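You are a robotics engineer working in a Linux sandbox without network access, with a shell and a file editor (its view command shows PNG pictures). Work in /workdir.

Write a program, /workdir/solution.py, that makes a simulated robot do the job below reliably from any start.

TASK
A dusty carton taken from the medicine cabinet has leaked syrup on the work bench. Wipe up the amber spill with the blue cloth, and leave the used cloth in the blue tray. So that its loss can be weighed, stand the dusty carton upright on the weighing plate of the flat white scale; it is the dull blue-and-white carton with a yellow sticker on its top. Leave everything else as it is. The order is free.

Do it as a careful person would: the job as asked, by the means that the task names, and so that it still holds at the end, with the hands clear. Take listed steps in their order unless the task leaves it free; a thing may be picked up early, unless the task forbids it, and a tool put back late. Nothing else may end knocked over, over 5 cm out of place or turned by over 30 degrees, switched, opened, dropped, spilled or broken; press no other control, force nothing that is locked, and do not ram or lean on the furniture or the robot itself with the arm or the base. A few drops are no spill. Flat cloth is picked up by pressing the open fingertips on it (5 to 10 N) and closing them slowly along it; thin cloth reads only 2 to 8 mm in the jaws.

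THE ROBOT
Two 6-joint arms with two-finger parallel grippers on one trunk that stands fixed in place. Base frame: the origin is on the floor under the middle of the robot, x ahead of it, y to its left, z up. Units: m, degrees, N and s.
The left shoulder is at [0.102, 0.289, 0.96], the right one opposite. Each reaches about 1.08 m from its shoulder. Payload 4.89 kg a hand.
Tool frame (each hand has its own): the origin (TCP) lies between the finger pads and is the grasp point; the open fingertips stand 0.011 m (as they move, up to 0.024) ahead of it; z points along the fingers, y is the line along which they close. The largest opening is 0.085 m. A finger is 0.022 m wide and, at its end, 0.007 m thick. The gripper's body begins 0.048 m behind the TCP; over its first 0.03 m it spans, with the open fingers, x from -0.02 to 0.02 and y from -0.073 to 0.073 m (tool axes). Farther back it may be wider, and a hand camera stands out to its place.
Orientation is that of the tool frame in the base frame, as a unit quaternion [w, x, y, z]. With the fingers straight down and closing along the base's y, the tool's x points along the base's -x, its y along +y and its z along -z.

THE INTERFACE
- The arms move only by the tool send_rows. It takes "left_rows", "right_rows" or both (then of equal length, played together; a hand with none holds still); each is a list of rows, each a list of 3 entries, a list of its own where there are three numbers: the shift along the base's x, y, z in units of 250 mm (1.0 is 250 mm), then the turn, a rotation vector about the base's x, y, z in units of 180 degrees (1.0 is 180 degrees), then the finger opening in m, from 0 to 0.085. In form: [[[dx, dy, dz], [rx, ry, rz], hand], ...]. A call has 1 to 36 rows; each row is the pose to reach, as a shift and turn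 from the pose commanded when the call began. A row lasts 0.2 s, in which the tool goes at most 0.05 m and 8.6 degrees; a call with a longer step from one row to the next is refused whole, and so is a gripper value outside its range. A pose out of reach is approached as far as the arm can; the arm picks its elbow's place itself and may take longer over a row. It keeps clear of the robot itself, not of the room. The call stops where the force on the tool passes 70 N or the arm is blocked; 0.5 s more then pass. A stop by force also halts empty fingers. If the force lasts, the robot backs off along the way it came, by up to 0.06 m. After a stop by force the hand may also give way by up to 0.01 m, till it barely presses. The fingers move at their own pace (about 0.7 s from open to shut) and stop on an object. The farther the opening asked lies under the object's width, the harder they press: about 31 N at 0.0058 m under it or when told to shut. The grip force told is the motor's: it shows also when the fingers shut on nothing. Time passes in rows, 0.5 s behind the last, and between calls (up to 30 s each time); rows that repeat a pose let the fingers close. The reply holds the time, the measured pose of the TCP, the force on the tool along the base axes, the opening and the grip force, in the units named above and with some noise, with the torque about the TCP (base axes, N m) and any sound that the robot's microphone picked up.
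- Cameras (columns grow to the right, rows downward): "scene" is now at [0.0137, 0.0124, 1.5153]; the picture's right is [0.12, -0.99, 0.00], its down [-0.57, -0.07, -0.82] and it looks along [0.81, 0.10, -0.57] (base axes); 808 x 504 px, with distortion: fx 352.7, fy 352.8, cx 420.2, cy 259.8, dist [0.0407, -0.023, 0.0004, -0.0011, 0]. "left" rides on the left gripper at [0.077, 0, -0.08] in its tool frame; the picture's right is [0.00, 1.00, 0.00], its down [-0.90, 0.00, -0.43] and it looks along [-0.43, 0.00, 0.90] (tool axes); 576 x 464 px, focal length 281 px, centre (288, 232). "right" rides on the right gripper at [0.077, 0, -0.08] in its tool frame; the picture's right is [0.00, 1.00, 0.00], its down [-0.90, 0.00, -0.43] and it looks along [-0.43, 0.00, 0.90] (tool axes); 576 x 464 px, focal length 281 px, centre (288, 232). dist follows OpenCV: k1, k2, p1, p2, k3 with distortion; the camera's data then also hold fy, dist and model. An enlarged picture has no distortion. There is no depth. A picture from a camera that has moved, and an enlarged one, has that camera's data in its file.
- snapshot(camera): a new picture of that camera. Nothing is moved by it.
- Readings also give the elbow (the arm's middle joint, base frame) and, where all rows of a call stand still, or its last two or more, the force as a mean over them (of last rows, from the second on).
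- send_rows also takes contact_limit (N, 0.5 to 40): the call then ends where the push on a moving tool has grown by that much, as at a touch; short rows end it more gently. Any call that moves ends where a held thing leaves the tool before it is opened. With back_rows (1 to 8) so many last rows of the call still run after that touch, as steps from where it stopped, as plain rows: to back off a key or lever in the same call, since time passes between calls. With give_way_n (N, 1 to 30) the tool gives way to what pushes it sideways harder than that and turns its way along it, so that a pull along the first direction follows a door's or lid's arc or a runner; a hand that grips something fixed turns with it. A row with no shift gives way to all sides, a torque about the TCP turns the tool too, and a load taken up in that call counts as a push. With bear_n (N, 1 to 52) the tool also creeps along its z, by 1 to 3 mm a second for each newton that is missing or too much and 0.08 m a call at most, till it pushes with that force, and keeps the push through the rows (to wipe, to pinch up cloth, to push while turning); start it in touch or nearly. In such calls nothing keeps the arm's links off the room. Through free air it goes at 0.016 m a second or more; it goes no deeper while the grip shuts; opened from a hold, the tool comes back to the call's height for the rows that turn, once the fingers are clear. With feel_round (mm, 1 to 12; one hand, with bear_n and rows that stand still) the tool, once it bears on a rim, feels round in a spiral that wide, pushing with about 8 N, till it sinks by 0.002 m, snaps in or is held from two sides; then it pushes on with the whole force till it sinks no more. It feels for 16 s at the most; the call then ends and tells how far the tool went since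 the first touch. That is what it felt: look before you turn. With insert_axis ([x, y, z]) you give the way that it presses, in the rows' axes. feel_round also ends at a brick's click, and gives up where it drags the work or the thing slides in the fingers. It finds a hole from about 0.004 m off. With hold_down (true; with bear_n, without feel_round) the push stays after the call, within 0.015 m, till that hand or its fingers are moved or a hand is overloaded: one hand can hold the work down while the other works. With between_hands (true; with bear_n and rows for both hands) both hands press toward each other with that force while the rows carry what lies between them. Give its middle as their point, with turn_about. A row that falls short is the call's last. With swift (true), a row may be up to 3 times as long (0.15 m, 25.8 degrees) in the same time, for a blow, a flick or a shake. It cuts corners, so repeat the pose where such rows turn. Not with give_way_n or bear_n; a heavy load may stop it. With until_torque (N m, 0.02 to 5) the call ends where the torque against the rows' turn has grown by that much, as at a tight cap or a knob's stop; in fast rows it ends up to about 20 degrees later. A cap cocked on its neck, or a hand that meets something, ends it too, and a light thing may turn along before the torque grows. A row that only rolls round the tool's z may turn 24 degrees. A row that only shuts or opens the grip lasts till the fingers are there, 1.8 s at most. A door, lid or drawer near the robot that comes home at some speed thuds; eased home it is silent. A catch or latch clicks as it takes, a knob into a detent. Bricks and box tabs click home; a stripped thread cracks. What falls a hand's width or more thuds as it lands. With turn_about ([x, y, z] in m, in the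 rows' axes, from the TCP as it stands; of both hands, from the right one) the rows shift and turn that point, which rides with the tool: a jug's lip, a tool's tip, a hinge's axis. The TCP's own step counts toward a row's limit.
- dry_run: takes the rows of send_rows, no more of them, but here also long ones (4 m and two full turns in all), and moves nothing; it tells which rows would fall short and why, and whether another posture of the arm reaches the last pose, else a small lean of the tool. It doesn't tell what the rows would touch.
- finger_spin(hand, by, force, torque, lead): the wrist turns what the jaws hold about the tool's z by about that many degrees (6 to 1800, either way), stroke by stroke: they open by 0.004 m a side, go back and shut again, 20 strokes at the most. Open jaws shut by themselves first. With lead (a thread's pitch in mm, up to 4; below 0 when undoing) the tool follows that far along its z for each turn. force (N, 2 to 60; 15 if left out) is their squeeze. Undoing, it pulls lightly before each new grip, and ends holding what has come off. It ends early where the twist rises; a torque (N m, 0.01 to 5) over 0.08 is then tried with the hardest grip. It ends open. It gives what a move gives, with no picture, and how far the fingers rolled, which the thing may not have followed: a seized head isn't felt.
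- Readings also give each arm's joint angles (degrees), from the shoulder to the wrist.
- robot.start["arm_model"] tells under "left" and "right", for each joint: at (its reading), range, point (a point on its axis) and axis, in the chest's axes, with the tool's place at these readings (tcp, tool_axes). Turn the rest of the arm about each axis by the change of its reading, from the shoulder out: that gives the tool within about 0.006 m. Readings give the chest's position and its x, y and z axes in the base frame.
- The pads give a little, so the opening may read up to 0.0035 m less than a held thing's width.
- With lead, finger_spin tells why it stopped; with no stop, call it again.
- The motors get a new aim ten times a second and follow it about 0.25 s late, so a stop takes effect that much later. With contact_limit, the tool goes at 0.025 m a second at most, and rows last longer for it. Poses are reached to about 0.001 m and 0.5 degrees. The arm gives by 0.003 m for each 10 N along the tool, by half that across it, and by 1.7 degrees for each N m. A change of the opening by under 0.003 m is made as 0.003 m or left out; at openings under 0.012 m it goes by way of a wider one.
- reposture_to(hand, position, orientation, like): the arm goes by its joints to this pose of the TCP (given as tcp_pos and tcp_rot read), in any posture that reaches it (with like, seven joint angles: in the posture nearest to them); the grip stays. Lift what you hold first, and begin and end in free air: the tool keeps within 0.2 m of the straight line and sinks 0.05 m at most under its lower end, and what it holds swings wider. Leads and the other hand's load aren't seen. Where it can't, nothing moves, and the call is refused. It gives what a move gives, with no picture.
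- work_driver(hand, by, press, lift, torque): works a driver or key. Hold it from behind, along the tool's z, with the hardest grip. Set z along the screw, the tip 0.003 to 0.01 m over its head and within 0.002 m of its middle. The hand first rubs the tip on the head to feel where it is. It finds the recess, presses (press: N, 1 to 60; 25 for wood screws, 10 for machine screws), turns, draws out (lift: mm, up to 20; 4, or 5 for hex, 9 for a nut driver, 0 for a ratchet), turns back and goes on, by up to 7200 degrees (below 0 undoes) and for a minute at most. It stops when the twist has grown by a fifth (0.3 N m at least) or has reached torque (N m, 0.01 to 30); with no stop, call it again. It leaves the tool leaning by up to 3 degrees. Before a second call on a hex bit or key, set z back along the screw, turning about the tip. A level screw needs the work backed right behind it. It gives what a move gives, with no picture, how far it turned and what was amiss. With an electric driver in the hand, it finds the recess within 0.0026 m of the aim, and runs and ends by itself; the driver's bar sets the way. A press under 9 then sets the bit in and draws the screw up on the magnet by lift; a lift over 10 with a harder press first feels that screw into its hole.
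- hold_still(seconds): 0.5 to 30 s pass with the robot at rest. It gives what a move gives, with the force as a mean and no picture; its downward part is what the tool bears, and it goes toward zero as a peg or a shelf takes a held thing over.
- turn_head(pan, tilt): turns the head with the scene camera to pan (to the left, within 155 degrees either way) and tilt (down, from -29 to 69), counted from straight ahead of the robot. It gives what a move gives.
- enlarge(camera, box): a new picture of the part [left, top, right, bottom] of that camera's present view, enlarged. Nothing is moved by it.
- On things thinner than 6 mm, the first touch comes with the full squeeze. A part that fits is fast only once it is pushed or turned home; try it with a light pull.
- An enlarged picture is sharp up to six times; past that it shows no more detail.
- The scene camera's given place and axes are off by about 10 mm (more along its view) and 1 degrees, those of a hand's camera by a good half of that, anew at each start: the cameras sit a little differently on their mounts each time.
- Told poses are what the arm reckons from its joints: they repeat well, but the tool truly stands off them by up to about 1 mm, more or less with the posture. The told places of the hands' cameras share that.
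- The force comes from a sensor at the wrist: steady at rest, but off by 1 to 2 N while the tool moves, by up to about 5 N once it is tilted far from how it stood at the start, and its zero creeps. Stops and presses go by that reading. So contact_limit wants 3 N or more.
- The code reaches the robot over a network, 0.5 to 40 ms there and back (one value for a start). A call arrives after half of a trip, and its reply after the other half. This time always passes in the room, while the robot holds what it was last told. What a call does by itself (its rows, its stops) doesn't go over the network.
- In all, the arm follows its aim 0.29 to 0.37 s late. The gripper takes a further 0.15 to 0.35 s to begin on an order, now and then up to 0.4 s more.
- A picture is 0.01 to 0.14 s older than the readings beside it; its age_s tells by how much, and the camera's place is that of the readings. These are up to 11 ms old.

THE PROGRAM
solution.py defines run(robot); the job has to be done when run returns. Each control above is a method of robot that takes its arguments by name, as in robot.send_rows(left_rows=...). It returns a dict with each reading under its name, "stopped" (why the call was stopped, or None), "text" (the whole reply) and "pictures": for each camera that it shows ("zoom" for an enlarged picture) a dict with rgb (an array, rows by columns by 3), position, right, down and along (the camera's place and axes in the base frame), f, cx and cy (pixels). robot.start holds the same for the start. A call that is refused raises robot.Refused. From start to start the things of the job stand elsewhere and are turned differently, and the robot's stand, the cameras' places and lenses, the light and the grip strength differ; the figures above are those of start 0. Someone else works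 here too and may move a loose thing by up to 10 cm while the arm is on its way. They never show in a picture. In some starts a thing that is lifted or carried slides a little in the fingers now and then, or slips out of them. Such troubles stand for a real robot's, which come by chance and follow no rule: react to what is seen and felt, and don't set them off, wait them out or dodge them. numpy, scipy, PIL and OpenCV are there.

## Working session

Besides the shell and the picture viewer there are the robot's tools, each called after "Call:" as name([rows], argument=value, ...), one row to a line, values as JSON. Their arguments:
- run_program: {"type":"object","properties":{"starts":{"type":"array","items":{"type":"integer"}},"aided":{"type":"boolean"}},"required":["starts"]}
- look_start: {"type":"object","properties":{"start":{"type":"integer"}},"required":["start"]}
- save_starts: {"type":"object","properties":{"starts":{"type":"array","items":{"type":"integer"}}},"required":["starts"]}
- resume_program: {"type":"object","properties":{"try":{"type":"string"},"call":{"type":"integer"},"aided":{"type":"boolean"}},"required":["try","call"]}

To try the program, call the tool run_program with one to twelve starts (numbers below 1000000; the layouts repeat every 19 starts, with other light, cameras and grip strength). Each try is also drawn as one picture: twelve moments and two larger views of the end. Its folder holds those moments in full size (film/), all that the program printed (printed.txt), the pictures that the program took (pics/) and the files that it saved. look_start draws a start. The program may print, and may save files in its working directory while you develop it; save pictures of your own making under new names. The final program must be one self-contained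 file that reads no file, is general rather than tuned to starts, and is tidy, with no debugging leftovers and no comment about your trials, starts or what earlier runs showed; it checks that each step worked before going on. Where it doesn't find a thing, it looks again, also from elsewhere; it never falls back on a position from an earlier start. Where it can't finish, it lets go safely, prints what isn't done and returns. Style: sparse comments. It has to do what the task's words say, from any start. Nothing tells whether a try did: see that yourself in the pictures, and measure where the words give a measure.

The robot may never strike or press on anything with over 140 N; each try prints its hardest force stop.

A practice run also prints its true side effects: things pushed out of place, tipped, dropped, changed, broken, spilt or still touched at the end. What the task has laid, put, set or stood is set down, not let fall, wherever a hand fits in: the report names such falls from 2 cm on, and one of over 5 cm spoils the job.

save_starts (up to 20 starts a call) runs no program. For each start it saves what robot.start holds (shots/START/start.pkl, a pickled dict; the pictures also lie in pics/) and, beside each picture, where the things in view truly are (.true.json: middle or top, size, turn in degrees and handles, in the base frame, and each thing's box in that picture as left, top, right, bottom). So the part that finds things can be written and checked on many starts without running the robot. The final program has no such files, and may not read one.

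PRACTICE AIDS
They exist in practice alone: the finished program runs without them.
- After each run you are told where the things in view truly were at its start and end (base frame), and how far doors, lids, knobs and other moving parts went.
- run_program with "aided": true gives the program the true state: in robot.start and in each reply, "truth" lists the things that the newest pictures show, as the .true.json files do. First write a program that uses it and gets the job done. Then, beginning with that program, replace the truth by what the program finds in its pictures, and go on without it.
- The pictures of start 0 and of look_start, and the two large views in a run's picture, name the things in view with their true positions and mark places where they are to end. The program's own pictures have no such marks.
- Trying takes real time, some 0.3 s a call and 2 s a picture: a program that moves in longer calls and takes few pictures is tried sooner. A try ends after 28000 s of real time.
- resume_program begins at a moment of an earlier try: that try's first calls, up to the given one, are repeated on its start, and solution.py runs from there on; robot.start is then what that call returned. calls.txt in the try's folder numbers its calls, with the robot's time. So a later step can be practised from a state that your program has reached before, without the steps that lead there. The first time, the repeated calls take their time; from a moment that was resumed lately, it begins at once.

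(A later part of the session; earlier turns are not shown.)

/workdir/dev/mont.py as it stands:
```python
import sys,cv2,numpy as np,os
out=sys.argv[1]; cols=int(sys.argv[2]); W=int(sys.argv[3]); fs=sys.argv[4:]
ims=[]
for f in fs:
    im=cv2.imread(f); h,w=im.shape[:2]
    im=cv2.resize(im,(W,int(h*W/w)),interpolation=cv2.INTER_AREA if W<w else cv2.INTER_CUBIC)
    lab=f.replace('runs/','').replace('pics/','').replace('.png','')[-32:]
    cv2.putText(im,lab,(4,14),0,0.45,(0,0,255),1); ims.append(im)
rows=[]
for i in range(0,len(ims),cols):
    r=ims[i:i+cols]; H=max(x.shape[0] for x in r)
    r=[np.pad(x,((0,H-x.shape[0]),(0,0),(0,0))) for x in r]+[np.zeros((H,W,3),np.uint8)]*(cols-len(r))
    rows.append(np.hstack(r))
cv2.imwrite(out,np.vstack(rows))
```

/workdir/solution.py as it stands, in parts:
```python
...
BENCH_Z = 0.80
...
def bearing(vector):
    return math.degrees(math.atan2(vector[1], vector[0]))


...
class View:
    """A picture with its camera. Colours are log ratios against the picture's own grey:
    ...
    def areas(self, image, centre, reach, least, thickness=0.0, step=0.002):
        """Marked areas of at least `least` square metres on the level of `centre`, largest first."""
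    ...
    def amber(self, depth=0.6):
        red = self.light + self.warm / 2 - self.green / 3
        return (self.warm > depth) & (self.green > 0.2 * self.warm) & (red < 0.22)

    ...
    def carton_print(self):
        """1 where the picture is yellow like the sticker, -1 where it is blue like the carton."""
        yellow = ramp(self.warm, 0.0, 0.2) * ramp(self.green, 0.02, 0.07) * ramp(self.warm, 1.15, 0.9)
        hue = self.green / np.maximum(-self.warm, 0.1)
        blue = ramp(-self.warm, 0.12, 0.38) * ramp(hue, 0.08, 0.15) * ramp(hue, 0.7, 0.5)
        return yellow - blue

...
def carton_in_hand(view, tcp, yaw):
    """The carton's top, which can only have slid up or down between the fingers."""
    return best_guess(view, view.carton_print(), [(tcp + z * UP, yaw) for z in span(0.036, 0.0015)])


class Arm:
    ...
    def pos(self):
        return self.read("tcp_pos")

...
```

```bash
cd /workdir; cat > dev/chk013.py <<'EOF'
import sys, glob, json, os, types
sys.path.insert(0,'/workdir')
from solution import *
def pic(f):
    p=json.load(open(f[:-4]+'.json')); p={k:(np.array(v) if isinstance(v,list) else v) for k,v in p.items()}; p['rgb']=np.ascontiguousarray(cv2.imread(f)[...,::-1]); return p
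def pose(p):
    y=p['right']; x=-0.903*p['down']-0.429*p['along']; z=-0.429*p['down']+0.903*p['along']
    R=Rotation.from_matrix(np.array([x,y,z]).T)
    return p['position']-R.apply([0.077,0,-0.08]), R
for d in sorted(glob.glob('runs/013_start*')):
    print(d)
    fs=sorted(glob.glob(d+'/pics/*_right.png')+glob.glob(d+'/pics/*_left.png'))
    out=[]
    for f in fs:
        p=pic(f); tcp,R=pose(p)
        if not (0.87<tcp[2]<0.955): continue
        v=View(p); yaw=bearing(R.apply([0,1,0]))-90
        im=v.carton_print()
        best=max((carton_in_hand(v,tcp,yaw+90*k) for k in range(4)),key=lambda q:q.score)
        if best.score<0.2: continue
        out.append(f"{os.path.basename(f)[:5]}:z{tcp[2]:.3f} d{1000*(best.pos[2]-tcp[2]):.0f}({best.score:.1f})")
    print('   ',' '.join(out))
    zs=sorted(glob.glob(d+'/pics/*_zoom.png'))
    v=View(pic(zs[-2])); 
    c=v.origin+v.axes[2]*(BENCH_Z-v.origin[2])/v.axes[2][2]
    print('    left amber mm2:', [len(a.points) for a in v.areas(v.amber(0.4),c,0.13,1e-6,step=0.001)])
EOF
python3 dev/chk013.py
```

```text
runs/013_start410007
    011_r:z0.953 d-34(0.8) 014_r:z0.882 d34(0.7) 017_r:z0.883 d34(0.7) 018_r:z0.883 d34(0.7) 020_r:z0.898 d34(0.7) 022_r:z0.911 d34(0.7) 025_r:z0.910 d34(0.7) 027_r:z0.911 d34(0.7) 030_r:z0.911 d31(0.7) 032_r:z0.913 d31(0.7)
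    left amber mm2: []
runs/013_start423116
    016_r:z0.953 d-36(0.4) 020_r:z0.882 d21(0.7) 022_r:z0.883 d19(0.7) 023_r:z0.883 d19(0.7) 025_r:z0.898 d19(0.7) 028_r:z0.912 d19(0.7) 030_r:z0.912 d19(0.7) 033_r:z0.911 d21(0.7) 035_r:z0.910 d19(0.7) 038_r:z0.912 d19(0.7) 040_r:z0.910 d19(0.7) 043_r:z0.911 d19(0.7)
    left amber mm2: []
runs/013_start437282
    020_r:z0.890 d21(0.7) 022_r:z0.890 d21(0.7) 023_r:z0.890 d21(0.7) 025_r:z0.900 d21(0.7) 028_r:z0.899 d21(0.7) 030_r:z0.915 d21(0.7) 033_r:z0.917 d21(0.7) 035_r:z0.918 d21(0.7) 038_r:z0.918 d21(0.6) 040_r:z0.918 d21(0.6) 043_r:z0.918 d21(0.6)
    left amber mm2: []
runs/013_start441922
    016_r:z0.953 d-36(0.7) 019_r:z0.884 d28(0.8) 022_r:z0.884 d28(0.7) 023_r:z0.884 d28(0.7) 025_r:z0.898 d28(0.7) 027_r:z0.912 d28(0.7) 030_r:z0.911 d28(0.8) 032_r:z0.912 d28(0.8) 035_r:z0.913 d28(0.8) 037_r:z0.911 d28(0.8) 040_r:z0.913 d28(0.8)
    left amber mm2: []
runs/013_start458402
    019_l:z0.888 d24(0.6) 022_l:z0.888 d24(0.6) 023_l:z0.888 d24(0.6) 025_l:z0.897 d24(0.6) 027_l:z0.899 d24(0.6) 030_l:z0.898 d24(0.6) 032_l:z0.898 d24(0.5) 035_l:z0.898 d24(0.6) 037_l:z0.898 d24(0.6) 040_l:z0.913 d24(0.6) 042_l:z0.916 d24(0.6) 045_l:z0.916 d24(0.6) 047_l:z0.916 d24(0.6) 050_l:z0.916 d24(0.6) 052_l:z0.917 d24(0.5)
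    left amber mm2: []
runs/013_start466574
    020_r:z0.887 d19(0.4) 022_r:z0.888 d18(0.4) 023_r:z0.888 d18(0.4) 025_r:z0.897 d18(0.4) 028_r:z0.898 d18(0.4) 030_r:z0.912 d18(0.4) 032_r:z0.917 d18(0.4) 035_r:z0.916 d18(0.4) 037_r:z0.915 d-28(0.3) 040_r:z0.916 d-28(0.3) 042_r:z0.916 d18(0.4)
    left amber mm2: []
runs/013_start472352
    020_r:z0.893 d16(0.6) 022_r:z0.893 d16(0.6) 023_r:z0.893 d16(0.6) 025_r:z0.908 d16(0.6) 028_r:z0.921 d16(0.6) 030_r:z0.920 d16(0.6) 033_r:z0.919 d16(0.6) 035_r:z0.920 d16(0.6) 038_r:z0.919 d16(0.6) 040_r:z0.920 d16(0.6) 043_r:z0.919 d16(0.6)
    left amber mm2: []
runs/013_start489020
    020_r:z0.887 d31(0.7) 022_r:z0.887 d30(0.6) 023_r:z0.887 d30(0.6) 025_r:z0.902 d30(0.6) 028_r:z0.915 d30(0.6) 030_r:z0.916 d30(0.6) 033_r:z0.915 d30(0.5) 035_r:z0.915 d30(0.5) 038_r:z0.915 d30(0.4) 040_r:z0.915 d30(0.5)
    left amber mm2: []
runs/013_start495128
    020_l:z0.890 d22(0.5) 022_l:z0.889 d22(0.4) 023_l:z0.889 d22(0.4) 025_l:z0.899 d22(0.4) 028_l:z0.900 d22(0.4) 030_l:z0.915 d22(0.4) 033_l:z0.917 d22(0.4) 035_l:z0.918 d22(0.4) 038_l:z0.918 d22(0.4) 040_l:z0.918 d22(0.4) 043_l:z0.918 d22(0.4)
    left amber mm2: []
runs/013_start503779
    020_r:z0.883 d21(0.7) 022_r:z0.883 d21(0.7) 023_r:z0.883 d21(0.7) 025_r:z0.893 d21(0.7) 028_r:z0.893 d21(0.7) 030_r:z0.893 d21(0.7) 033_r:z0.895 d21(0.7) 035_r:z0.910 d21(0.7) 037_r:z0.911 d15(0.8) 040_r:z0.918 d15(0.8) 042_r:z0.917 d12(0.8) 045_r:z0.921 d12(0.8) 047_r:z0.920 d12(0.8) 050_r:z0.922 d6(0.8)
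    left amber mm2: []
runs/013_start517654
    016_r:z0.954 d-36(0.3) 019_r:z0.882 d31(0.6) 022_r:z0.883 d31(0.5) 023_r:z0.883 d31(0.5) 025_r:z0.893 d31(0.5) 028_r:z0.892 d31(0.5) 030_r:z0.893 d31(0.5) 033_r:z0.907 d31(0.5) 035_r:z0.911 d31(0.6) 038_r:z0.910 d31(0.5) 040_r:z0.911 d31(0.5) 043_r:z0.911 d31(0.5) 045_r:z0.911 d31(0.6)
    left amber mm2: []
runs/013_start529834
    020_r:z0.883 d24(0.4) 022_r:z0.883 d24(0.3) 023_r:z0.883 d24(0.3) 025_r:z0.893 d24(0.3) 028_r:z0.892 d24(0.4) 030_r:z0.891 d24(0.4) 033_r:z0.893 d24(0.4) 035_r:z0.892 d24(0.4) 038_r:z0.907 d24(0.4) 040_r:z0.910 d24(0.4) 043_r:z0.911 d24(0.4) 045_r:z0.910 d24(0.4) 048_r:z0.910 d24(0.4) 050_r:z0.911 d24(0.4)
    left amber mm2: []
```

```bash
cd /workdir; a=runs/013_start466574/pics; b=runs/013_start503779/pics; python3 dev/mont.py dev/m0.png 4 440 $a/035_right.png $a/037_right.png $a/040_right.png $a/042_right.png $b/035_right.png $b/037_right.png $b/045_right.png $b/050_right.png; python3 -m pyflakes solution.py 2>&1 | head; grep -nE "open\(|pickle|truth|imwrite|print\(" solution.py; md5sum solution.py
```

```text
python3.13: No module named pyflakes
146:    def carton_print(self):
227:    image = view.carton_print()
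318:    return best_guess(view, view.carton_print(), [(tcp + z * UP, yaw) for z in span(0.036, 0.0015)])
611:            carton = fit_carton(view, view.carton_print(), carton._replace(pos=top), with_height=False)
812:        print(f"Not done: {name} ({reason}).")
00fa223234d0036dc508f14a5c380636  solution.py
```

View /workdir/dev/m0.png

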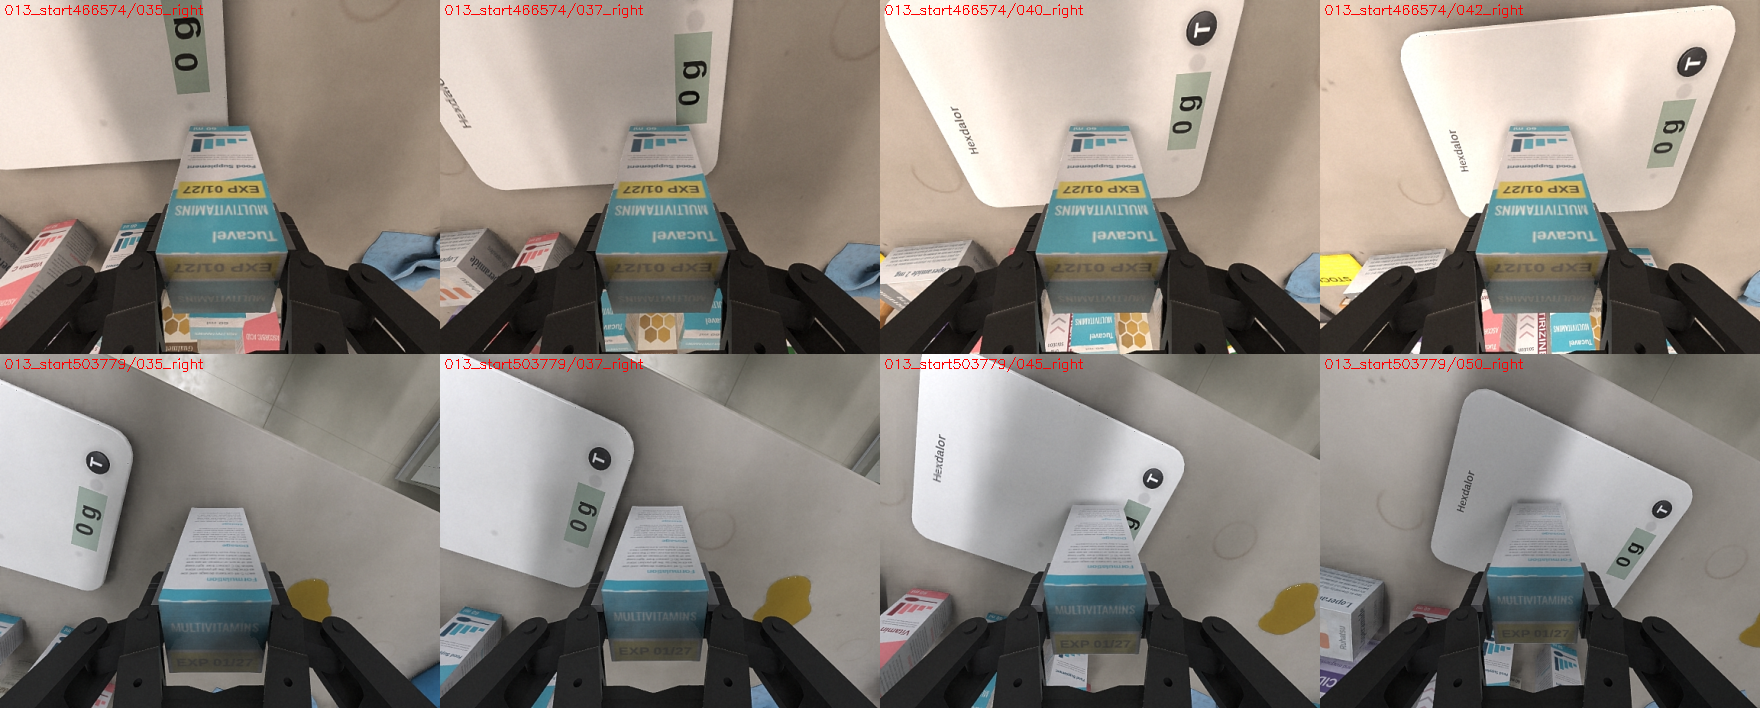

